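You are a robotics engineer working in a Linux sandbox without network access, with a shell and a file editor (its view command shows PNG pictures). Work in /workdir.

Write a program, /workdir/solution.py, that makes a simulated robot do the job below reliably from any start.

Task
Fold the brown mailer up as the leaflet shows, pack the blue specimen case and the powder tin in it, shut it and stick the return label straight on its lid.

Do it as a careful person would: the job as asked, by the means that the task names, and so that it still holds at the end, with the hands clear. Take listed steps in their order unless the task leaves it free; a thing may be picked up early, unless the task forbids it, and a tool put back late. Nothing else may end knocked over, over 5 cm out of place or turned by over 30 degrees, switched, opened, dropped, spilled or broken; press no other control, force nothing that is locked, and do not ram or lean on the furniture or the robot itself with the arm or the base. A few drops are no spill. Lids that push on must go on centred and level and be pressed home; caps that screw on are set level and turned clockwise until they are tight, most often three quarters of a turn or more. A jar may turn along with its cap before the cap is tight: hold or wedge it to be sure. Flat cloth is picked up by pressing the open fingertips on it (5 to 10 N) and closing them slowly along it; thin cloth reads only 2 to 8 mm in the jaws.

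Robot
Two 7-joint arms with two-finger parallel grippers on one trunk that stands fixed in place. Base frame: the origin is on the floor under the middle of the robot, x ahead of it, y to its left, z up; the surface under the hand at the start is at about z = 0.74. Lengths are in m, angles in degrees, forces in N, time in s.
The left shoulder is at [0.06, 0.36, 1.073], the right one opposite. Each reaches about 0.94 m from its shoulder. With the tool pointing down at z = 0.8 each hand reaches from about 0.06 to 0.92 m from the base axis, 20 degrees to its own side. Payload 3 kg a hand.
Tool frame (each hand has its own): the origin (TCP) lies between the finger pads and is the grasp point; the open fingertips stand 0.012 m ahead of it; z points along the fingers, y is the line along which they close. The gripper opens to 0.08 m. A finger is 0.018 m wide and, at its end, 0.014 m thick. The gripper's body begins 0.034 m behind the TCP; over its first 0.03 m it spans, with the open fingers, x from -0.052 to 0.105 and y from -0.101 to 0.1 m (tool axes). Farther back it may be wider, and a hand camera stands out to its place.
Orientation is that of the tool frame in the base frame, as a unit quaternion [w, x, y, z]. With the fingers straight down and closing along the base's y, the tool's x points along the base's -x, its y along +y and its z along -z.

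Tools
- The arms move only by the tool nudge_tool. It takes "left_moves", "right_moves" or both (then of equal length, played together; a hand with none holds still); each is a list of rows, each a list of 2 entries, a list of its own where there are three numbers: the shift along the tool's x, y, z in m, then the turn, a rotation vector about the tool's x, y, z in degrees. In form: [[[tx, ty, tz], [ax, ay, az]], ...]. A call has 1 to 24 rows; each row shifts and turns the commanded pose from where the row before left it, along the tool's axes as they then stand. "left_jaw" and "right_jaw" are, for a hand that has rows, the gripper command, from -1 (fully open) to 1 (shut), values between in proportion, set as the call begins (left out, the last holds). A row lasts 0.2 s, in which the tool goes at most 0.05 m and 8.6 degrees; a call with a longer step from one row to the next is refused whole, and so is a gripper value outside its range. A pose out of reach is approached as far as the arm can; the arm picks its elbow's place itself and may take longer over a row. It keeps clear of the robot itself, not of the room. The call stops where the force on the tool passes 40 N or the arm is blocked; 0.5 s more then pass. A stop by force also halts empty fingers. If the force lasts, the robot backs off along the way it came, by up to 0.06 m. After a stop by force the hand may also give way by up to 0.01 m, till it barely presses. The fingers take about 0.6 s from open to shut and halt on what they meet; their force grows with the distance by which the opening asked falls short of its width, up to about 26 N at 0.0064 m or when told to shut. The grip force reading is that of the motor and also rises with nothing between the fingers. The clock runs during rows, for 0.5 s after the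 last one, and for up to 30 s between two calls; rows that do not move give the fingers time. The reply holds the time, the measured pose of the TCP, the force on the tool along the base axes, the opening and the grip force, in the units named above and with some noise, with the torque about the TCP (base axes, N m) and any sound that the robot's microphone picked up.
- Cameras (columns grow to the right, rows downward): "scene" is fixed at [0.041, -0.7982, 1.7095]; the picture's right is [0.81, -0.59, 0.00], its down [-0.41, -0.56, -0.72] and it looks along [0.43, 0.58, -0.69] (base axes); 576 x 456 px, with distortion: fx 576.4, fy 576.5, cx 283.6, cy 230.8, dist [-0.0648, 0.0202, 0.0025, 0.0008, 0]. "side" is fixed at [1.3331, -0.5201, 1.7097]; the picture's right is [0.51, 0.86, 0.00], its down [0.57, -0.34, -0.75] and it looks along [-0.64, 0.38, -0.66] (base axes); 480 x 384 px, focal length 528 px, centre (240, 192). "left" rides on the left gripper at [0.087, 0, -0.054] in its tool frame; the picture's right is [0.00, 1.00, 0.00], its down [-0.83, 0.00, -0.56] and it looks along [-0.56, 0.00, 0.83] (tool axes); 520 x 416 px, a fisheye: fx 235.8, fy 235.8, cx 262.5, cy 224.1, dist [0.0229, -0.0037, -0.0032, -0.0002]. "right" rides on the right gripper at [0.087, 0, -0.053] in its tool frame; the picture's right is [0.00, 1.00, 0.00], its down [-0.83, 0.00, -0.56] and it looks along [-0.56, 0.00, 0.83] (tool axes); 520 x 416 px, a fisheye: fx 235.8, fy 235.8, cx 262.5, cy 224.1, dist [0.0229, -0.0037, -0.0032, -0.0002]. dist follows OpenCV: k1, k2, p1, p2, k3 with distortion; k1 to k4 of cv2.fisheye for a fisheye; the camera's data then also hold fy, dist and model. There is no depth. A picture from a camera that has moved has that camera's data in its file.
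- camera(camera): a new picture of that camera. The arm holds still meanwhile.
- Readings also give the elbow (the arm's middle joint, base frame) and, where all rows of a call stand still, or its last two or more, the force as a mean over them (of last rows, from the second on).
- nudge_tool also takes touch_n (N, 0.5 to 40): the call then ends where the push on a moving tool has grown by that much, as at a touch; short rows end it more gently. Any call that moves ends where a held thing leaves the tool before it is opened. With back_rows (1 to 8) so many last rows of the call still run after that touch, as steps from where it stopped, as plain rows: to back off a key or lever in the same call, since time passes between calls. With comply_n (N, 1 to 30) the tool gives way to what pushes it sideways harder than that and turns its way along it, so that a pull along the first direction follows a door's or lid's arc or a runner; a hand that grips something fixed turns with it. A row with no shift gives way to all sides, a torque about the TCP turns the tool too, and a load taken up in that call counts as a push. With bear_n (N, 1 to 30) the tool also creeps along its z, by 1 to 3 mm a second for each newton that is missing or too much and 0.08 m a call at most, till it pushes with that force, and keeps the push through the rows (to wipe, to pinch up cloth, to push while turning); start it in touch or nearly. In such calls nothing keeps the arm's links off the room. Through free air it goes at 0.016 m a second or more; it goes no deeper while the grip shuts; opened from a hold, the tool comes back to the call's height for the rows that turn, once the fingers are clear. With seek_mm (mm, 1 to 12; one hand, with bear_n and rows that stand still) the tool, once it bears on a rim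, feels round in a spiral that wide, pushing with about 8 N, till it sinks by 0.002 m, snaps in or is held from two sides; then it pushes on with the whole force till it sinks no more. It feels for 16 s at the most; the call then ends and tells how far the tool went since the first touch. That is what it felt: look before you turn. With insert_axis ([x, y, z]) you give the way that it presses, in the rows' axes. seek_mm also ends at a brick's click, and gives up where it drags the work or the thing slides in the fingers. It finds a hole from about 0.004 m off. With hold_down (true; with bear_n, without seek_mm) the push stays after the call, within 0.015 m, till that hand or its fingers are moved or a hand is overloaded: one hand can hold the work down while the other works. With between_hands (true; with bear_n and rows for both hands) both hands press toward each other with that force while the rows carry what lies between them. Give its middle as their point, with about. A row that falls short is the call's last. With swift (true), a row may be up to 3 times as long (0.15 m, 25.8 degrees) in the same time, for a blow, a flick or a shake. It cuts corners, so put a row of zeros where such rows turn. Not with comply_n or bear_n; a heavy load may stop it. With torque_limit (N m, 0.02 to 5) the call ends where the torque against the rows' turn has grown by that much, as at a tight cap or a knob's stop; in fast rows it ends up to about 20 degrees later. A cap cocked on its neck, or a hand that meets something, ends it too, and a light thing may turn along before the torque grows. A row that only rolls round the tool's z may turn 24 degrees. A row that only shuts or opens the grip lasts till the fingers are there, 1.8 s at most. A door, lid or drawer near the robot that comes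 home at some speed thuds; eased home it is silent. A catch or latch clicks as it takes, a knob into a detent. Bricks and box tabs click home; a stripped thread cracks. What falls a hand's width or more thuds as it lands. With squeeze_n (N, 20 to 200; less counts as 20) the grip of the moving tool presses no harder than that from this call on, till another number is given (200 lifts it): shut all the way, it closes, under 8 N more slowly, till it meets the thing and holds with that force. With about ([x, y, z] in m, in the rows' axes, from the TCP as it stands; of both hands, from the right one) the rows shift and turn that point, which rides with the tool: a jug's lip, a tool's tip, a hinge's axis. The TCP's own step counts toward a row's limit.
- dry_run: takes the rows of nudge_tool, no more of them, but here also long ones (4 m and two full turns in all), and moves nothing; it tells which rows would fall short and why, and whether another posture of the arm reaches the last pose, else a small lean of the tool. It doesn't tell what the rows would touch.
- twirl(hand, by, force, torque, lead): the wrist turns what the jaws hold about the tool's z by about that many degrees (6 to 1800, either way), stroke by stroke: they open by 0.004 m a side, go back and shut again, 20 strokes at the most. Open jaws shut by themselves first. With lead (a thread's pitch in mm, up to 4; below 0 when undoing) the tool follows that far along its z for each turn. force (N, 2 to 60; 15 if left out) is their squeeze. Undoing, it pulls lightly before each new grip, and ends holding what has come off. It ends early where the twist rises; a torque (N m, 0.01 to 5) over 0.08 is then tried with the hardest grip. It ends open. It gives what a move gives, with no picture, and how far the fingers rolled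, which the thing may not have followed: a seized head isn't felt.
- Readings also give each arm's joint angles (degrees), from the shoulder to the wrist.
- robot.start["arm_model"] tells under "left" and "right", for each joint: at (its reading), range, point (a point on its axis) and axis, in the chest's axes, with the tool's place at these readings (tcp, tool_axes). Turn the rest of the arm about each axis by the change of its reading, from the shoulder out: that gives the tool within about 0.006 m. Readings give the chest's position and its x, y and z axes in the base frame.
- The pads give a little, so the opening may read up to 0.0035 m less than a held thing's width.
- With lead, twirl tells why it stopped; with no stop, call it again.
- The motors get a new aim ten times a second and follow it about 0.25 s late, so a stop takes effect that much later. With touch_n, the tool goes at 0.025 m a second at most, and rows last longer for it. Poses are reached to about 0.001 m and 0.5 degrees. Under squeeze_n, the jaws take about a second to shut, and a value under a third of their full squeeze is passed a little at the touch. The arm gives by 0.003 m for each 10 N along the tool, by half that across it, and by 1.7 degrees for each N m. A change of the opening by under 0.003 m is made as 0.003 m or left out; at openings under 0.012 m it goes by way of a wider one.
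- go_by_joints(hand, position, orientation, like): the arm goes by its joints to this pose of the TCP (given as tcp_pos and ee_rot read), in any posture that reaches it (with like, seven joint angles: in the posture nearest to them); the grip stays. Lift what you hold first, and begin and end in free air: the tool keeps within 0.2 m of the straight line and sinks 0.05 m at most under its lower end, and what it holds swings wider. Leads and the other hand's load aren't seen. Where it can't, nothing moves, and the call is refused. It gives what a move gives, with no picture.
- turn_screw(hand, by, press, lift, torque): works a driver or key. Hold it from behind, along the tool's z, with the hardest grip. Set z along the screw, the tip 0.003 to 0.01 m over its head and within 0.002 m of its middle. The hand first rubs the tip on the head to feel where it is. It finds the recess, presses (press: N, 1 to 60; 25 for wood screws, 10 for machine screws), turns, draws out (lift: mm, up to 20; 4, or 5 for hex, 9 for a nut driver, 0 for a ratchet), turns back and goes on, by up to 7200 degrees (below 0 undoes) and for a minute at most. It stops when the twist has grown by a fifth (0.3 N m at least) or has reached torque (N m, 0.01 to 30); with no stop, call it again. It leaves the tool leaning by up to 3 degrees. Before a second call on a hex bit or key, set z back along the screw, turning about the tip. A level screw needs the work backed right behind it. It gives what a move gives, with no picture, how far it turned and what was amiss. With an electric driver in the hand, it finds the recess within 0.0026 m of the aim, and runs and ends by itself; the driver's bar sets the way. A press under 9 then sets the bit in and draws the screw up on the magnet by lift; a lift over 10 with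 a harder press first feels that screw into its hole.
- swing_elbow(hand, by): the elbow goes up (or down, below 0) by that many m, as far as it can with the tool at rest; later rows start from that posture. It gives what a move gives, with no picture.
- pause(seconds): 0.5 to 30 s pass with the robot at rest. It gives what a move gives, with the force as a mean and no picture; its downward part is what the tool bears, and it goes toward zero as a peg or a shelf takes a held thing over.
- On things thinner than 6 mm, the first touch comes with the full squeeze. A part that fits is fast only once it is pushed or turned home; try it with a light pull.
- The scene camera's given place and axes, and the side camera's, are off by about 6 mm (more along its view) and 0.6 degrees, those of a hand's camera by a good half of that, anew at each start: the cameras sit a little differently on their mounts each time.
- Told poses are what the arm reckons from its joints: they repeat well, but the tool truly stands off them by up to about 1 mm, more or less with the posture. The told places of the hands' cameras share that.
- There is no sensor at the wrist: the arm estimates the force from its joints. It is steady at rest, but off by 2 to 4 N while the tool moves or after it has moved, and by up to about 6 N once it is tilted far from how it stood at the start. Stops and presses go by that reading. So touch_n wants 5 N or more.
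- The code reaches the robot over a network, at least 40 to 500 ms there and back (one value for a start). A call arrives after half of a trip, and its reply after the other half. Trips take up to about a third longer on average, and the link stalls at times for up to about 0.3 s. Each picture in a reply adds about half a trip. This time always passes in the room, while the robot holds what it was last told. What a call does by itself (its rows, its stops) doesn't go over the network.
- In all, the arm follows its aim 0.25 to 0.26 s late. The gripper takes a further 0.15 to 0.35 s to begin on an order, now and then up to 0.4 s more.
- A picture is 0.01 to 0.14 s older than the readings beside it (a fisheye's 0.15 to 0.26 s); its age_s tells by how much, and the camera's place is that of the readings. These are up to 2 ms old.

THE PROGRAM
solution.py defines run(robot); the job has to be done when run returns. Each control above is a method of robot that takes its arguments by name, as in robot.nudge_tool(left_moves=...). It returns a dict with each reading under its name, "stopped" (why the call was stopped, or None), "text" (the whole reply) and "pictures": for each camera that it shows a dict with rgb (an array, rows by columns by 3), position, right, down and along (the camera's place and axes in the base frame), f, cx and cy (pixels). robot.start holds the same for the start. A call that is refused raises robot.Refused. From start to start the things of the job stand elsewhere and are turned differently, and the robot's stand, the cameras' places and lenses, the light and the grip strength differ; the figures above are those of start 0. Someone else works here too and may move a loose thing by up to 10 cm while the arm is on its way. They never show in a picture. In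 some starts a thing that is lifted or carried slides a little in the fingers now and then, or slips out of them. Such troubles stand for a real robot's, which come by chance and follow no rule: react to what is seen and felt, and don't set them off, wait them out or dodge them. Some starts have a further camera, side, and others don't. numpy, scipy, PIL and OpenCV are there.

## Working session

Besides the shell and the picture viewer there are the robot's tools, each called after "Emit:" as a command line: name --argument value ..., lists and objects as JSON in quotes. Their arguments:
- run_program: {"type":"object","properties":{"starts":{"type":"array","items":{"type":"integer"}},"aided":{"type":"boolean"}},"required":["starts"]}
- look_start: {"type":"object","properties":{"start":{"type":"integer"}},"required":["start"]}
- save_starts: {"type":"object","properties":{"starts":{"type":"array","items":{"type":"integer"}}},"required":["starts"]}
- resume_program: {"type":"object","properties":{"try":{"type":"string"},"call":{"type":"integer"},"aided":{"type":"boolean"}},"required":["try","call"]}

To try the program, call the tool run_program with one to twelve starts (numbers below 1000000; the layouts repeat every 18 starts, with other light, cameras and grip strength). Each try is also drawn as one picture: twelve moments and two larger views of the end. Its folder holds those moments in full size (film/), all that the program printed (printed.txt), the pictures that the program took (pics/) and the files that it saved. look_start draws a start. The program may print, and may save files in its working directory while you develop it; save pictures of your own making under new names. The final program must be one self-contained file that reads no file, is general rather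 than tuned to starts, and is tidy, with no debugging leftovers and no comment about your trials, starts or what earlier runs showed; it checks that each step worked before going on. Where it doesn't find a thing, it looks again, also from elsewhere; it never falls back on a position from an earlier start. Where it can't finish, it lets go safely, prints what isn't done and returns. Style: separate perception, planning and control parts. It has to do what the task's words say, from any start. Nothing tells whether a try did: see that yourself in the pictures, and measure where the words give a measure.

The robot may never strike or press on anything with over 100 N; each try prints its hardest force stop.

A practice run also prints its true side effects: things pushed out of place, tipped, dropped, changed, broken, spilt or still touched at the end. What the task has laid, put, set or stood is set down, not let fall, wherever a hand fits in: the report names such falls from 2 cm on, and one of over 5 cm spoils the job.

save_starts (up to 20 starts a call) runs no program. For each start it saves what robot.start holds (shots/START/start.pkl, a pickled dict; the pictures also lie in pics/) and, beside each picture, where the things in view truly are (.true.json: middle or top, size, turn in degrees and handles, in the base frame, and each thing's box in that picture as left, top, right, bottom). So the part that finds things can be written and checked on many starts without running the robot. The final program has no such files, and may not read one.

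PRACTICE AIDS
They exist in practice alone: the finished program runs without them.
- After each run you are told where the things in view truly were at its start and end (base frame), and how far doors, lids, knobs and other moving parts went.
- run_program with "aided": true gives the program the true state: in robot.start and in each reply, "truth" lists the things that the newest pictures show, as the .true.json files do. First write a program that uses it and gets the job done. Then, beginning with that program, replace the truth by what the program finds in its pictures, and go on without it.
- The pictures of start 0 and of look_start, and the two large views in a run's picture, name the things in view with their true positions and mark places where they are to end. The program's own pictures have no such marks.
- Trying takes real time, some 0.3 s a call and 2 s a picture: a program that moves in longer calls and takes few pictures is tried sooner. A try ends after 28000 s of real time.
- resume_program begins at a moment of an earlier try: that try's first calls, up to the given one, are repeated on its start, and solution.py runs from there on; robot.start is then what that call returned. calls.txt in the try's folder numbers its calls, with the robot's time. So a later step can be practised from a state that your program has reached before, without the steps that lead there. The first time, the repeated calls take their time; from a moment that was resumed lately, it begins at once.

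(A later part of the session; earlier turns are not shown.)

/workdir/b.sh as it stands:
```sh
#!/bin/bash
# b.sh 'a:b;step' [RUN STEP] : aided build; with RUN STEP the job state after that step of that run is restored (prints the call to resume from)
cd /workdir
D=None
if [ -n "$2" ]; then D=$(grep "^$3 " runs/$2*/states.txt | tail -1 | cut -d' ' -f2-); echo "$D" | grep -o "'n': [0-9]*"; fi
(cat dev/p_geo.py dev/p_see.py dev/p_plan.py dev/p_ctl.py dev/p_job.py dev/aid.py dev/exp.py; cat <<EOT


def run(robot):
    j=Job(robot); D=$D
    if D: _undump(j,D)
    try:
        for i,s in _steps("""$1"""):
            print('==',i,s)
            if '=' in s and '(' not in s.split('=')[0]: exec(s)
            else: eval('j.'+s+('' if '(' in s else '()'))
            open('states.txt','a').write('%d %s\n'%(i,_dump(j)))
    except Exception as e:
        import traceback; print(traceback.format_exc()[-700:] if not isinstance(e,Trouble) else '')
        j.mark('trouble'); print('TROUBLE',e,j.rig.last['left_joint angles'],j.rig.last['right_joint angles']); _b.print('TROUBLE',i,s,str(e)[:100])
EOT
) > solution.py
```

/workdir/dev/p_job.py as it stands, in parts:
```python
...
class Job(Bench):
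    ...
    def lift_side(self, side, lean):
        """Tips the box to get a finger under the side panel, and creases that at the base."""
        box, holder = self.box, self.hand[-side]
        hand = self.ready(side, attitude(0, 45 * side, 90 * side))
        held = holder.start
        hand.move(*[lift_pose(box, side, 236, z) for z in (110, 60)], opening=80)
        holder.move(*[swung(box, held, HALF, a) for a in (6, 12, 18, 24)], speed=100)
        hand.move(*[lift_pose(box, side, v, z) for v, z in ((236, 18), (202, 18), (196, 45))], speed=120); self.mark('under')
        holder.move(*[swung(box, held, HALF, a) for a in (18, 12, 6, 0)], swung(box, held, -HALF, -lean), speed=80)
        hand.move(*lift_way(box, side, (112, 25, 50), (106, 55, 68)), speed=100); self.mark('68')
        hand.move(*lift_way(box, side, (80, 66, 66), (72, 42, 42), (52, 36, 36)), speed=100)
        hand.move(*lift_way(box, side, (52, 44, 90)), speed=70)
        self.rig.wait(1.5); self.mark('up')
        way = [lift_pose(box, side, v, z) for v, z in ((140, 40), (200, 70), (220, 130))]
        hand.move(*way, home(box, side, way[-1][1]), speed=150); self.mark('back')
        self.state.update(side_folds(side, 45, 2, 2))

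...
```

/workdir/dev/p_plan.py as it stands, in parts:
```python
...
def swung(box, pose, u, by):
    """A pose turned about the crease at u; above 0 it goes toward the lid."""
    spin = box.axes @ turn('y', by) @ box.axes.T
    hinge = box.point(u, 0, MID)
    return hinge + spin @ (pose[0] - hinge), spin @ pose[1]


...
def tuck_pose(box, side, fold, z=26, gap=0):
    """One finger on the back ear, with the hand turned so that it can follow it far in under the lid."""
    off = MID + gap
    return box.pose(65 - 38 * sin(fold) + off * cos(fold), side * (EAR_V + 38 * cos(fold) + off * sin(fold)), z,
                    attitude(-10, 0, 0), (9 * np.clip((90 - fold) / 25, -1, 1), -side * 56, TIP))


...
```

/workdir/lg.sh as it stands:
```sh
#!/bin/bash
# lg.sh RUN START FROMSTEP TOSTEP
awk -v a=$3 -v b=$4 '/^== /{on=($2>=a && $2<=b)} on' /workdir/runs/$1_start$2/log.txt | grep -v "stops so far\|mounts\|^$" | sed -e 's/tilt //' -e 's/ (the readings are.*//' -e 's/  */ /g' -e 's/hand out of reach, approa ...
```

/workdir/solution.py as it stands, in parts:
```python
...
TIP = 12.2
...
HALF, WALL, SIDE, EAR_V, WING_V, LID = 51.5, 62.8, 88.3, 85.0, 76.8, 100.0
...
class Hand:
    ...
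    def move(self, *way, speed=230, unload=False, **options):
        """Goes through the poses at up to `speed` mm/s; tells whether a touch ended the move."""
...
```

```bash
cd /workdir && for f in runs/05[04]_start*/log.txt runs/049_start*/log.txt; do echo -n "$f: "; awk '/^== /{st=$2} !/SEEN/ && st<=7 {for(i=1;i<=NF;i++) if($i ~ /^(lw|rw)=/){split($i,a,"="); if(a[2]-last[a[1]]>2||last[a[1]]-a[2]>2){printf "%s:%s:%s ", st,$1,$i; last[a[1]]=a[2]}}} END{print ""}' $f; done; ./lg.sh 054 1 1 3 170 | grep -v "^ J"
```

```text
runs/050_start0/log.txt: 3:top:lw=6 4:top:rw=9 
runs/050_start1/log.txt: 
runs/050_start11/log.txt: 4:top:rw=6 
runs/050_start13/log.txt: 
runs/050_start6/log.txt: 4:top:rw=5 
runs/050_start7/log.txt: 3:top:lw=3 
runs/054_start1/log.txt: 3:top:lw=14 4:top:rw=5 7:half:lw=89 7:over:lw=164 
runs/054_start10/log.txt: 3:top:lw=3 4:top:rw=5 
runs/054_start14/log.txt: 3:top:lw=6 4:top:rw=4 
runs/054_start4/log.txt: 3:top:lw=6 
runs/054_start6/log.txt: 3:top:lw=6 4:top:rw=5 
runs/054_start7/log.txt: 3:top:lw=9 
runs/049_start11/log.txt: 
runs/049_start2/log.txt: 
runs/049_start5/log.txt: 6:top:lw=3 
runs/049_start6/log.txt: 
runs/049_start9/log.txt: 
== 1 do(1)
 SEEN 2 locate q=0.83 err -0.5 0.6 -0.1 
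drag t62 c41 475 -66 2.6 0 F [-1 0 0] [0 3 0] w 79.9 79.9 z 108.4 179.8
 SEEN 3 locate q=0.95 err -0.7 0.7 -0.2 
pin t80 c53 475 -66 2.0 0 F [-7 5 28] [1 3 0] w 79.9 79.9 z 2.8 180.2
grip t89 c57 474 -67 2.0 0 fw=34 F [-6 3 25] [ 4 -1 1] w 79.9 3.0 z 2.8 20.5
placed t92 c59 469 -55 -0.7 2 fw=32 F [ 0 0 -1] [0 0 2] w 79.9 3.0 z 110.0 20.3
 SEEN 4 locate q=0.89 err -1.6 0.9 -0.2 fw=35/32
hold t108 c70 469 -55 -1.0 2 fw=31 F [-4 2 12] [2 0 2] w 60.1 3.0 z 6.0 20.9
143 t118 c73 566 -56 -0.0 143 fw=-48 l=4 low=-3 row=-3 F [ 2 1 10] [ 3 1 19] w 60.1 3.0 z 5.9 96.6
0 t127 c76 470 -55 -1.0 2 fw=31 bw=66 F [ 0 -1 0] [0 1 3] w 60.1 3.0 z 179.2 20.9
 SEEN 5 locate q=0.85 err -1.5 1.0 -0.1 fw=35/31 bw=63/66 l=0/-99
pin t142 c87 469 -56 -1.0 1 fw=33 F [-8 5 30] [2 2 0] w 79.9 3.0 z 2.6 20.5
88 t145 c88 470 -56 -0.7 0 fw=87 bw=66 F [-6 3 27] [-2 -1 1] w 79.9 3.0 z 2.6 31.5
 SEEN 6 locate q=0.88 err -0.3 1.1 0.4 fw=41/-99 bw=66/-99 l=-1/0
== 2 do(2)
pin t168 c102 470 -56 -1.0 0 bw=66 fw=42 F [-7 6 30] [0 1 1] w 79.5 79.9 z 2.7 178.7
behind t174 c104 470 -56 -0.6 0 fw=42 bw=66 F [-7 6 30] [0 1 2] w 79.5 0.0 z 2.7 10.2
143 t183 c107 472 -56 -0.3 0 fw=136 bw=66 F [-5 5 28] [-3 2 5] w 79.5 0.0 z 3.0 34.8
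free t191 c110 472 -56 -0.0 0 F [-1 -1 -1] [0 0 0] w 79.9 0.0 z 180.8 181.5
 SEEN 7 locate q=0.85 err -0.5 0.6 -0.1 fw=76/-99 bw=66/-99 l=-1/0
== 3 do(3)
 SEEN 8 locate q=0.84 err -1.2 0.0 -0.4 fw=74/-99 bw=65/66 l=0/0
holding t213 c123 470 -57 0.0 0 fw=90 bw=67 F [ 0 0 -1] [ 0 2 11] w 79.9 3.0 z 180.8 42.8
150 t227 c127 471 -57 -0.0 0 lfe=150 fw=90 bw=67 F [2 1 0] [ 1 2 10] w 79.9 3.0 z 48.6 42.7
110 t234 c129 471 -57 0.3 0 lfe=84 fw=90 lbe=110 bw=78 F [ 1 2 -2] [ 1 1 10] w 79.9 3.0 z 16.0 42.8
top t247 c135 475 -60 -2.0 0 lbe=145 fw=88 lfe=84 lw=14 bw=59 F [-2 1 1] [2 0 8] w 79.9 3.3 z 24.8 42.6
tucked t250 c136 472 -58 -0.3 0 fw=89 lw=14 lbe=81 lfe=84 F [ 0 -1 -2] [ 2 -1 8] w 79.9 3.0 z 99.8 42.5
 SEEN 9 locate q=0.79 err -2.7 0.0 0.0 fw=76/-99 bw=60/-99 l=1/1 lfe=84/-99 lbe=87/81
```

```bash
cd /workdir && for f in runs/05[04]_start*/log.txt; do echo "$f"; grep -E "^(110|top) " $f | sed -e 's/tilt //' -e 's/  */ /g' -e 's/ w .*//' | cut -c1-110; done | awk '/^runs/{print; next} {print "   ",$1,$4,$5,$6,$8,$9,$10,$11,$12,$13,$14,$15,$16,$17,$18,$19,$20,$21}' | cut -c1-100 | head -64; cat lt.sh; wc -l dev/sim.py
```

```text
runs/050_start0/log.txt
    110 452 -25 0.3 lfe=85 fw=90 lbe=109 bw=79 F [-1 5 2] [ 0 -2 15]  
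    top 456 -28 -1.6 lbe=145 fw=89 lfe=85 lw=6 bw=64 F [-1 2 3] [ 2 -5 12] 
    110 454 -25 -0.0 rfe=86 lfe=84 fw=90 rbe=110 lbe=82 bw=78 F [-4 1 14] [ 2 -4 2]
    top 457 -22 1.6 lfe=84 rbe=149 fw=90 rfe=86 rw=9 lbe=82 bw=66 F [0 7 8] [-1 -2 0]
runs/050_start1/log.txt
    110 471 -58 -0.7 lfe=85 fw=90 lbe=107 bw=77 F [ 1 1 -2] [ 0 2 14] 
    top 471 -58 -1.0 lbe=155 fw=90 lfe=85 bw=68 F [-2 0 -1] [ 0 2 13]  
    110 471 -57 -0.3 rfe=84 lfe=85 fw=90 rbe=110 lbe=83 bw=77 F [ 0 0 10] [1 0 1]
    top 471 -56 -0.0 lfe=85 rbe=156 fw=90 rfe=84 lbe=83 bw=67 F [0 0 9] [-2 1 1] 
runs/050_start11/log.txt
    110 520 81 0.3 lfe=84 fw=90 lbe=109 bw=77 F [3 0 0] [-1 1 6]   
    top 521 81 -0.3 lbe=156 fw=90 lfe=84 bw=68 F [-1 1 0] [-1 0 5]   
    110 519 83 -0.0 rfe=84 lfe=84 fw=90 rbe=108 lbe=84 bw=77 F [0 0 6] [ 0 -1 0]
    top 522 85 1.0 lfe=84 rbe=150 fw=89 rfe=84 rw=6 lbe=84 bw=67 F [2 2 5] [ 0 -1
runs/050_start13/log.txt
    110 449 -1 -0.3 lfe=83 fw=90 lbe=109 bw=77 F [ 1 4 -1] [-3 1 12]  
    top 450 -2 -0.6 lbe=156 fw=90 lfe=83 bw=67 F [-2 2 0] [-2 2 13]   
    110 450 1 -0.3 rfe=85 lfe=83 fw=90 rbe=107 lbe=80 bw=77 F [-3 2 8] [1 0 2] 
    top 451 1 0.3 lfe=83 rbe=155 fw=90 rfe=85 lbe=80 bw=69 F [-2 2 7] [-1 -1 1] 
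runs/050_start6/log.txt
    110 471 116 0.3 lfe=85 fw=90 lbe=108 bw=78 F [-1 0 0] [-1 0 12]   
    top 474 114 -1.3 lbe=153 fw=90 lfe=85 bw=70 F [-2 2 0] [-1 -2 9]   
    110 472 117 -0.3 rfe=85 lfe=85 fw=90 rbe=109 lbe=83 bw=78 F [-1 -1 10] [-1 0 2] 
    top 475 120 1.6 lfe=85 rbe=145 fw=89 rfe=85 rw=5 lbe=83 bw=67 F [1 1 8] [0 0 0]
runs/050_start7/log.txt
    110 467 -48 -0.3 lfe=84 fw=90 lbe=106 bw=78 F [3 4 3] [ 0 0 10]  
    top 471 -51 -2.0 lbe=145 fw=89 lfe=84 lw=3 bw=67 F [0 2 2] [ 1 -4 10] 
    110 467 -47 -0.3 rfe=86 lfe=84 fw=90 rbe=107 lbe=82 bw=78 F [ 2 3 10] [ 0 -4
    top 468 -47 -0.0 lfe=84 rbe=155 fw=90 rfe=86 lbe=82 bw=69 F [ 2 2 10] [-2 -1 2]
runs/054_start1/log.txt
    110 471 -57 0.3 lfe=84 fw=90 lbe=110 bw=78 F [ 1 2 -2] [ 1 1 10] 
    top 475 -60 -2.0 lbe=145 fw=88 lfe=84 lw=14 bw=59 F [-2 1 1] [2 0 8]  
    110 471 -56 -0.3 rfe=85 lfe=84 fw=90 rbe=111 lbe=81 bw=78 F [0 0 7] [ 2 -1 0]
    top 474 -52 1.3 lfe=84 rbe=147 fw=89 rfe=85 rw=5 lbe=81 bw=66 F [1 4 6] [ 0 -1
runs/054_start10/log.txt
    110 449 -22 -0.0 lfe=86 fw=90 lbe=108 bw=78 F [ 3 2 -2] [-3 -3 12]  
    top 452 -25 -1.0 lbe=151 fw=90 lfe=86 lw=3 bw=69 F [1 2 2] [ 0 -4 10] 
    110 451 -20 -0.3 rfe=84 lfe=85 fw=90 rbe=107 lbe=85 bw=78 F [0 0 9] [ 1 -3 1]
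    top 454 -18 1.0 lfe=85 rbe=150 fw=90 rfe=84 rw=5 lbe=85 bw=66 F [0 3 5] [ 0 -2
runs/054_start14/log.txt
    110 450 -49 -0.0 lfe=84 fw=90 lbe=106 bw=78 F [-1 1 1] [-2 -1 14]   
    top 453 -52 -1.9 lbe=145 fw=89 lfe=84 lw=6 bw=64 F [ 1 0 -1] [ 0 -4 11]
    110 452 -48 -0.3 rfe=86 lfe=84 fw=90 rbe=110 lbe=82 bw=78 F [-3 0 10] [-2 -3 3] 
    top 455 -45 1.0 lfe=84 rbe=149 fw=90 rfe=86 rw=4 lbe=82 bw=67 F [1 1 7] [-3 -1 2]
runs/054_start4/log.txt
    110 471 -37 -0.0 lfe=85 fw=90 lbe=109 bw=77 F [-1 2 -1] [-1 -2 11]   
    top 473 -40 -1.6 lbe=148 fw=90 lfe=85 lw=6 bw=66 F [0 3 0] [-1 -5 11]  
    110 472 -36 -0.3 rfe=85 lfe=85 fw=90 rbe=107 lbe=83 bw=78 F [-2 0 9] [ 0 -4 1]
    top 473 -36 0.3 lfe=85 rbe=154 fw=90 rfe=85 lbe=83 bw=68 F [-2 0 7] [-3 -2 4] 
runs/054_start6/log.txt
    110 470 115 -0.0 lfe=86 fw=90 lbe=108 bw=78 F [-1 0 0] [-1 1 8]   
    top 473 113 -1.3 lbe=149 fw=90 lfe=86 lw=6 bw=66 F [-2 2 2] [-1 1 7]  
    110 469 117 -0.0 rfe=86 lfe=86 fw=91 rbe=109 lbe=83 bw=78 F [-1 -1 13] [1 0 2] 
    top 473 120 2.3 lfe=86 rbe=145 fw=89 rfe=85 rw=5 lbe=83 bw=68 F [1 3 9] [ 0 -1
runs/054_start7/log.txt
    110 470 -48 0.3 lfe=84 fw=90 lbe=106 bw=78 F [3 5 2] [-1 -1 12]   
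    top 475 -52 -2.6 lbe=138 fw=88 lfe=84 lw=9 bw=68 F [0 1 3] [ 2 -4 9] 
    110 470 -47 -0.0 rfe=86 lfe=84 fw=90 rbe=108 lbe=78 bw=78 F [ 3 2 10] [ 1 -4
    top 471 -46 1.0 lfe=84 rbe=154 fw=90 rfe=86 lbe=78 bw=69 F [ 3 3 10] [0 0 2]
#!/bin/bash
cd /workdir; python3 dev/lt.py "$@" 2>&1 | cut -c1-210
235 dev/sim.py
```

```bash
cd /workdir && cat dev/lt.py; grep -n "def \|contact\|hand_geom\|block" dev/sim.py | cut -c1-260; ls dev/*.pkl dev/snap* 2>/dev/null | head
```

```text
"""local test: python3 dev/lt.py LAYOUT FROM|- 'a:b;step' [views] [k=v ...]   (state saved under each step's index)"""
import sys,time,traceback,pickle; sys.path.insert(0,'dev')
from sim import Sim
from c2 import truth
for n in ('p_geo','p_see','p_plan','p_ctl','p_job','aid','exp'): exec(compile(open('dev/%s.py'%n).read(),n,'exec'))
_LOCAL[0]=True; n=int(sys.argv[1]); T=truth(n); E=[370,420,370,370,420,370,420,420,370,420,370,470,370,370,370,370,370,370][n]; m=T['brown mailer']; L=T['return label']; a=L['yaw']+90; c=T['blue specimen case']
kw=dict(x=m['centre'][0],y=m['centre'][1],yaw=m['yaw']+90,edge=(E-3)/1e3,feeder=(L['centre'][0]+.043*cos(a),L['centre'][1]+.043*sin(a),a),case=(*c['centre'][:2],c['yaw']),tin=T['powder tin']['centre'][:2]); kw.update({a.split('=')[0]:eval(a.split('=')[1]) for a in sys.argv[5:]})
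r=Sim(**kw); tag='L%d'%n+''.join(sys.argv[5:])
if len(sys.argv)>4: VIEWS[:]=[dict(az=v[0],el=v[1],size=v[2] if len(v)>2 else .5) for v in eval(sys.argv[4])]
if sys.argv[2]!='-': b,D=pickle.load(open('st/'+tag+'_'+sys.argv[2],'rb')); r.restore(b)
j=Job(r)
if sys.argv[2]!='-':
    _undump(j,eval(D))
    for h in r.h: H=j.rig.hand[1 if h=='left' else -1]; H.aim=(r.h[h]['p'].copy(),r.h[h]['R'].copy())
try:
    for i,s in _steps(sys.argv[3]):
        print('==',i,s); r.step=i; eval('j.'+s+('' if '(' in s else '()')); pickle.dump((r.state(),_dump(j)),open('st/%s_%d'%(tag,i),'wb'))
except Trouble as e: print('TROUBLE',e); j.mark('trouble')
if r.frames: r.film()
pickle.dump((r.traj,(j.site.x,j.site.y)),open('st/traj_'+tag,'wb'))
8:def mir(P,su=1,sv=1): return [(su*u,sv*v) for u,v in P]
23:def f(*a): return ' '.join('%.6g'%x for x in a)
28:    def __init__(s,x=.535,y=-.007,yaw=-3,keep=.56,k=.16,gam=1,edge=.365,mu=.65,mut=.45,feeder=(.574,-.346,4),case=(.519,.277,-102),tin=(.634,.325),log=True,seed=0,noise=.0004):
31:        def body(n):
44:        def box(n,a,b,c,col='.9 .9 .9 1',ex=''): return f'<geom name="{n}" type="box" pos="{f(*[(p[0]+p[1])/2e3 for p in (a,b,c)])}" size="{f(*[abs(p[0]-p[1])/2e3 for p in (a,b,c)])}" rgba="{col}" {ex}/>'
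45:        def hull(n,secs):
53:            H+=f'<geom name="{h} body" type="mesh" mesh="hb" rgba="{col}" {ex}/>'+box(h+' block',(-53,-25),(-17,17),(-45,-83),'.2 .2 .2 1',ex)+box(h+' cam',(80,114),(-15,15),(-50,-83),'.3 .3 .3 1',ex)+box(h+' bracket',(25,90),(-12,12),(-68,-83),'.3 .3 .3 1'
67:{B}{H}</worldbody><equality>{E}</equality><contact>{U}</contact></mujoco>'''
79:    def picture(s,h):
91:    def kin(s):
98:            for a in ('body','block','cam','finger1','finger-1','link7','link6'):
103:    def state(s): return pickle.dumps((s.d.qpos.copy(),s.d.qvel.copy(),s.rest.copy(),s.d.eq_active.copy(),s.h,s.d.time))
104:    def restore(s,b):
106:    def pose(s,h):
108:    def tick(s,vel={}):
125:    def watch(s):
128:            a,b=sorted((s.gn[d.contact.geom1[i]].split('#')[0],s.gn[d.contact.geom2[i]].split('#')[0]))
129:            if any(k in a+b for k in ('body','block','cam','bracket','link','finger','feeder','leaflet')):
130:                mujoco.mj_contactForce(m,d,i,F); k=(a+'~'+b).replace('finger-1','f').replace('finger1','f'); acc[k]=acc.get(k,0)+F[0]
135:    def idle(s,t):
139:    def nudge_tool(s,left_moves=None,right_moves=None,left_jaw=None,right_jaw=None,touch_n=None,bear_n=None,hold_down=False,insert_axis=None,squeeze_n=None,**kw):
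174:    def go_by_joints(s,hand,position,orientation,like):
183:    def pause(s,seconds): s.idle(min(seconds,1)); return s.reply(None)
184:    def camera(s,camera): r=s.reply(None); r['pictures']={camera:s.picture(camera)}; return r
185:    def truth(s):
192:    def reply(s,stop):
198:    def gap(s):
201:    def report(s,tag=''):
207:    def hulls(s):
217:    def shot(s,tag='',az=-130,el=25,size=.5,at=None,W=320,H=260,hide=('leaflet',)):
234:    def film(s,path='v/a.png',cols=4):
```

```bash
cd /workdir && for f in runs/05[04]_start*/log.txt runs/049_start*/log.txt; do echo -n "${f:5:12} "; awk '/^== /{st=$2} ($1=="up"||$1=="half"||$1=="over") && n[st $1]++==0 {printf "| %s:%s", st,$1; for(i=1;i<=NF;i++) if($i ~ (st==7?"^(lw|lwt|liw)=":"^(rw|rwt|riw)=")) printf " %s",$i; printf " "} END{print ""}' $f; done
```

```text
050_start0/l | 5:up | 6:over rwt=50 riw=12 rw=9 | 7:up | 7:over lwt=51 liw=12 lw=6 
050_start1/l | 5:up | 6:over rwt=22 riw=46 
050_start11/ | 5:up | 6:over rwt=22 riw=47 rw=6 | 7:up | 7:over lwt=51 liw=12 
050_start13/ | 5:up | 6:over rwt=24 riw=44 | 7:up | 7:over lwt=49 liw=12 
050_start6/l | 5:up | 6:over rwt=20 riw=48 rw=5 
050_start7/l | 5:up | 6:over rwt=23 riw=44 
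054_start1/l | 5:up | 6:half rwt=10 riw=8 rw=5 | 6:over rwt=49 riw=12 rw=5 | 7:up lwt=-24 liw=-13 | 7:half liw=4 lw=89 | 7:over lwt=50 liw=11 lw=164 
054_start10/ | 5:up | 6:half rwt=10 riw=8 rw=5 | 6:over rwt=51 riw=12 rw=5 | 7:up | 7:half lwt=8 liw=6 lw=4 | 7:over lwt=52 liw=11 lw=4 
054_start14/ | 5:up | 6:half rwt=10 riw=8 rw=4 | 6:over rwt=49 riw=12 rw=4 | 7:up lwt=-25 liw=-13 | 7:half lwt=6 liw=6 lw=6 | 7:over lwt=48 liw=12 lw=6 
054_start4/l | 5:up | 6:half rwt=7 riw=5 | 6:over rwt=50 riw=12 | 7:up | 7:half lwt=8 liw=6 lw=6 | 7:over lwt=50 liw=12 lw=6 
054_start6/l | 5:up | 6:half rwt=8 riw=6 rw=5 | 6:over rwt=49 riw=12 rw=5 | 7:up | 7:half lwt=9 liw=7 lw=6 | 7:over lwt=50 liw=12 lw=6 
054_start7/l | 5:up | 6:half rwt=8 riw=7 | 6:over rwt=48 riw=12 | 7:up lwt=-6 | 7:half lwt=7 liw=6 lw=8 | 7:over lwt=48 liw=12 lw=8 
049_start11/ 
049_start2/l | 12:up | 17:half rwt=9 riw=7 | 17:over rwt=50 riw=12 | 20:up rwt=94 riw=85 | 21:half rwt=94 riw=85 | 21:over rwt=94 riw=85 
049_start5/l | 12:up | 17:half riw=62 rwt=30 | 17:over rwt=22 riw=46 | 20:up rwt=90 riw=90 | 21:half rwt=90 riw=90 | 21:over rwt=90 riw=90 
049_start6/l | 12:up | 17:half rwt=8 riw=6 | 17:over rwt=51 riw=11 | 20:up rwt=91 riw=89 | 21:half rwt=91 riw=89 | 21:over rwt=91 riw=89 
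049_start9/l | 12:up | 17:half rwt=9 riw=7 | 17:over rwt=50 riw=12 | 20:up riw=86 rwt=94 | 21:half riw=86 rwt=94 | 21:over riw=86 rwt=94 
```

```bash
cd /workdir && python3 - <<'EOF'
s=open('dev/p_plan.py').read()
s=s.replace("(9 * np.clip((90 - fold) / 25, -1, 1), -side * 56, TIP))","(9 * np.clip((70 - fold) / 10, -1, 1), -side * 56, TIP))")
open('dev/p_plan.py','w').write(s)
s=open('dev/p_job.py').read()
s=s.replace("""        holder.move(*[swung(box, held, HALF, a) for a in (18, 12, 6, 0)], swung(box, held, -HALF, -lean), speed=80)
""","""        holder.move(*[swung(box, held, HALF, a) for a in (18, 12, 8, 4)], speed=80)
        holder.move(held, swung(box, held, -HALF, -lean), speed=20)
""")
open('dev/p_job.py','w').write(s)
EOF
python3 dev/ks.py 'range(18)' ':' | tail -20 | cut -c1-120; ./b.sh ':' && python3 -m py_compile solution.py
```

```text
L15 site 448 105 t=476
   1 do(1): Ljump=-32
   2 do(2): Ljump=-32
   3 do(3): Llim=7(j4=167)
   4 do(4): Llim=8(j4=166)
   5 do(5): Llim=8(j4=166)
   6 do(6): Lsink=-35
   7 do(7): Lbox=18(l6)
   8 do(8): Lbox=10(l6) TROUBLE the case is not seen in the box
L16 site 448 49 t=478
   1 do(1): Ljump=-24 Rjump=-26
   2 do(2): Ljump=-24
   6 do(6): Lsink=-37
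   7 do(7): Lbox=18(l6)
   8 do(8): Lbox=10(l6) TROUBLE the case is not seen in the box
L17 site 448 -15 t=474
   1 do(1): Rjump=-32
   6 do(6): Lsink=-39
   7 do(7): Lbox=18(l6)
   8 do(8): Lbox=10(l6) TROUBLE the case is not seen in the box
```

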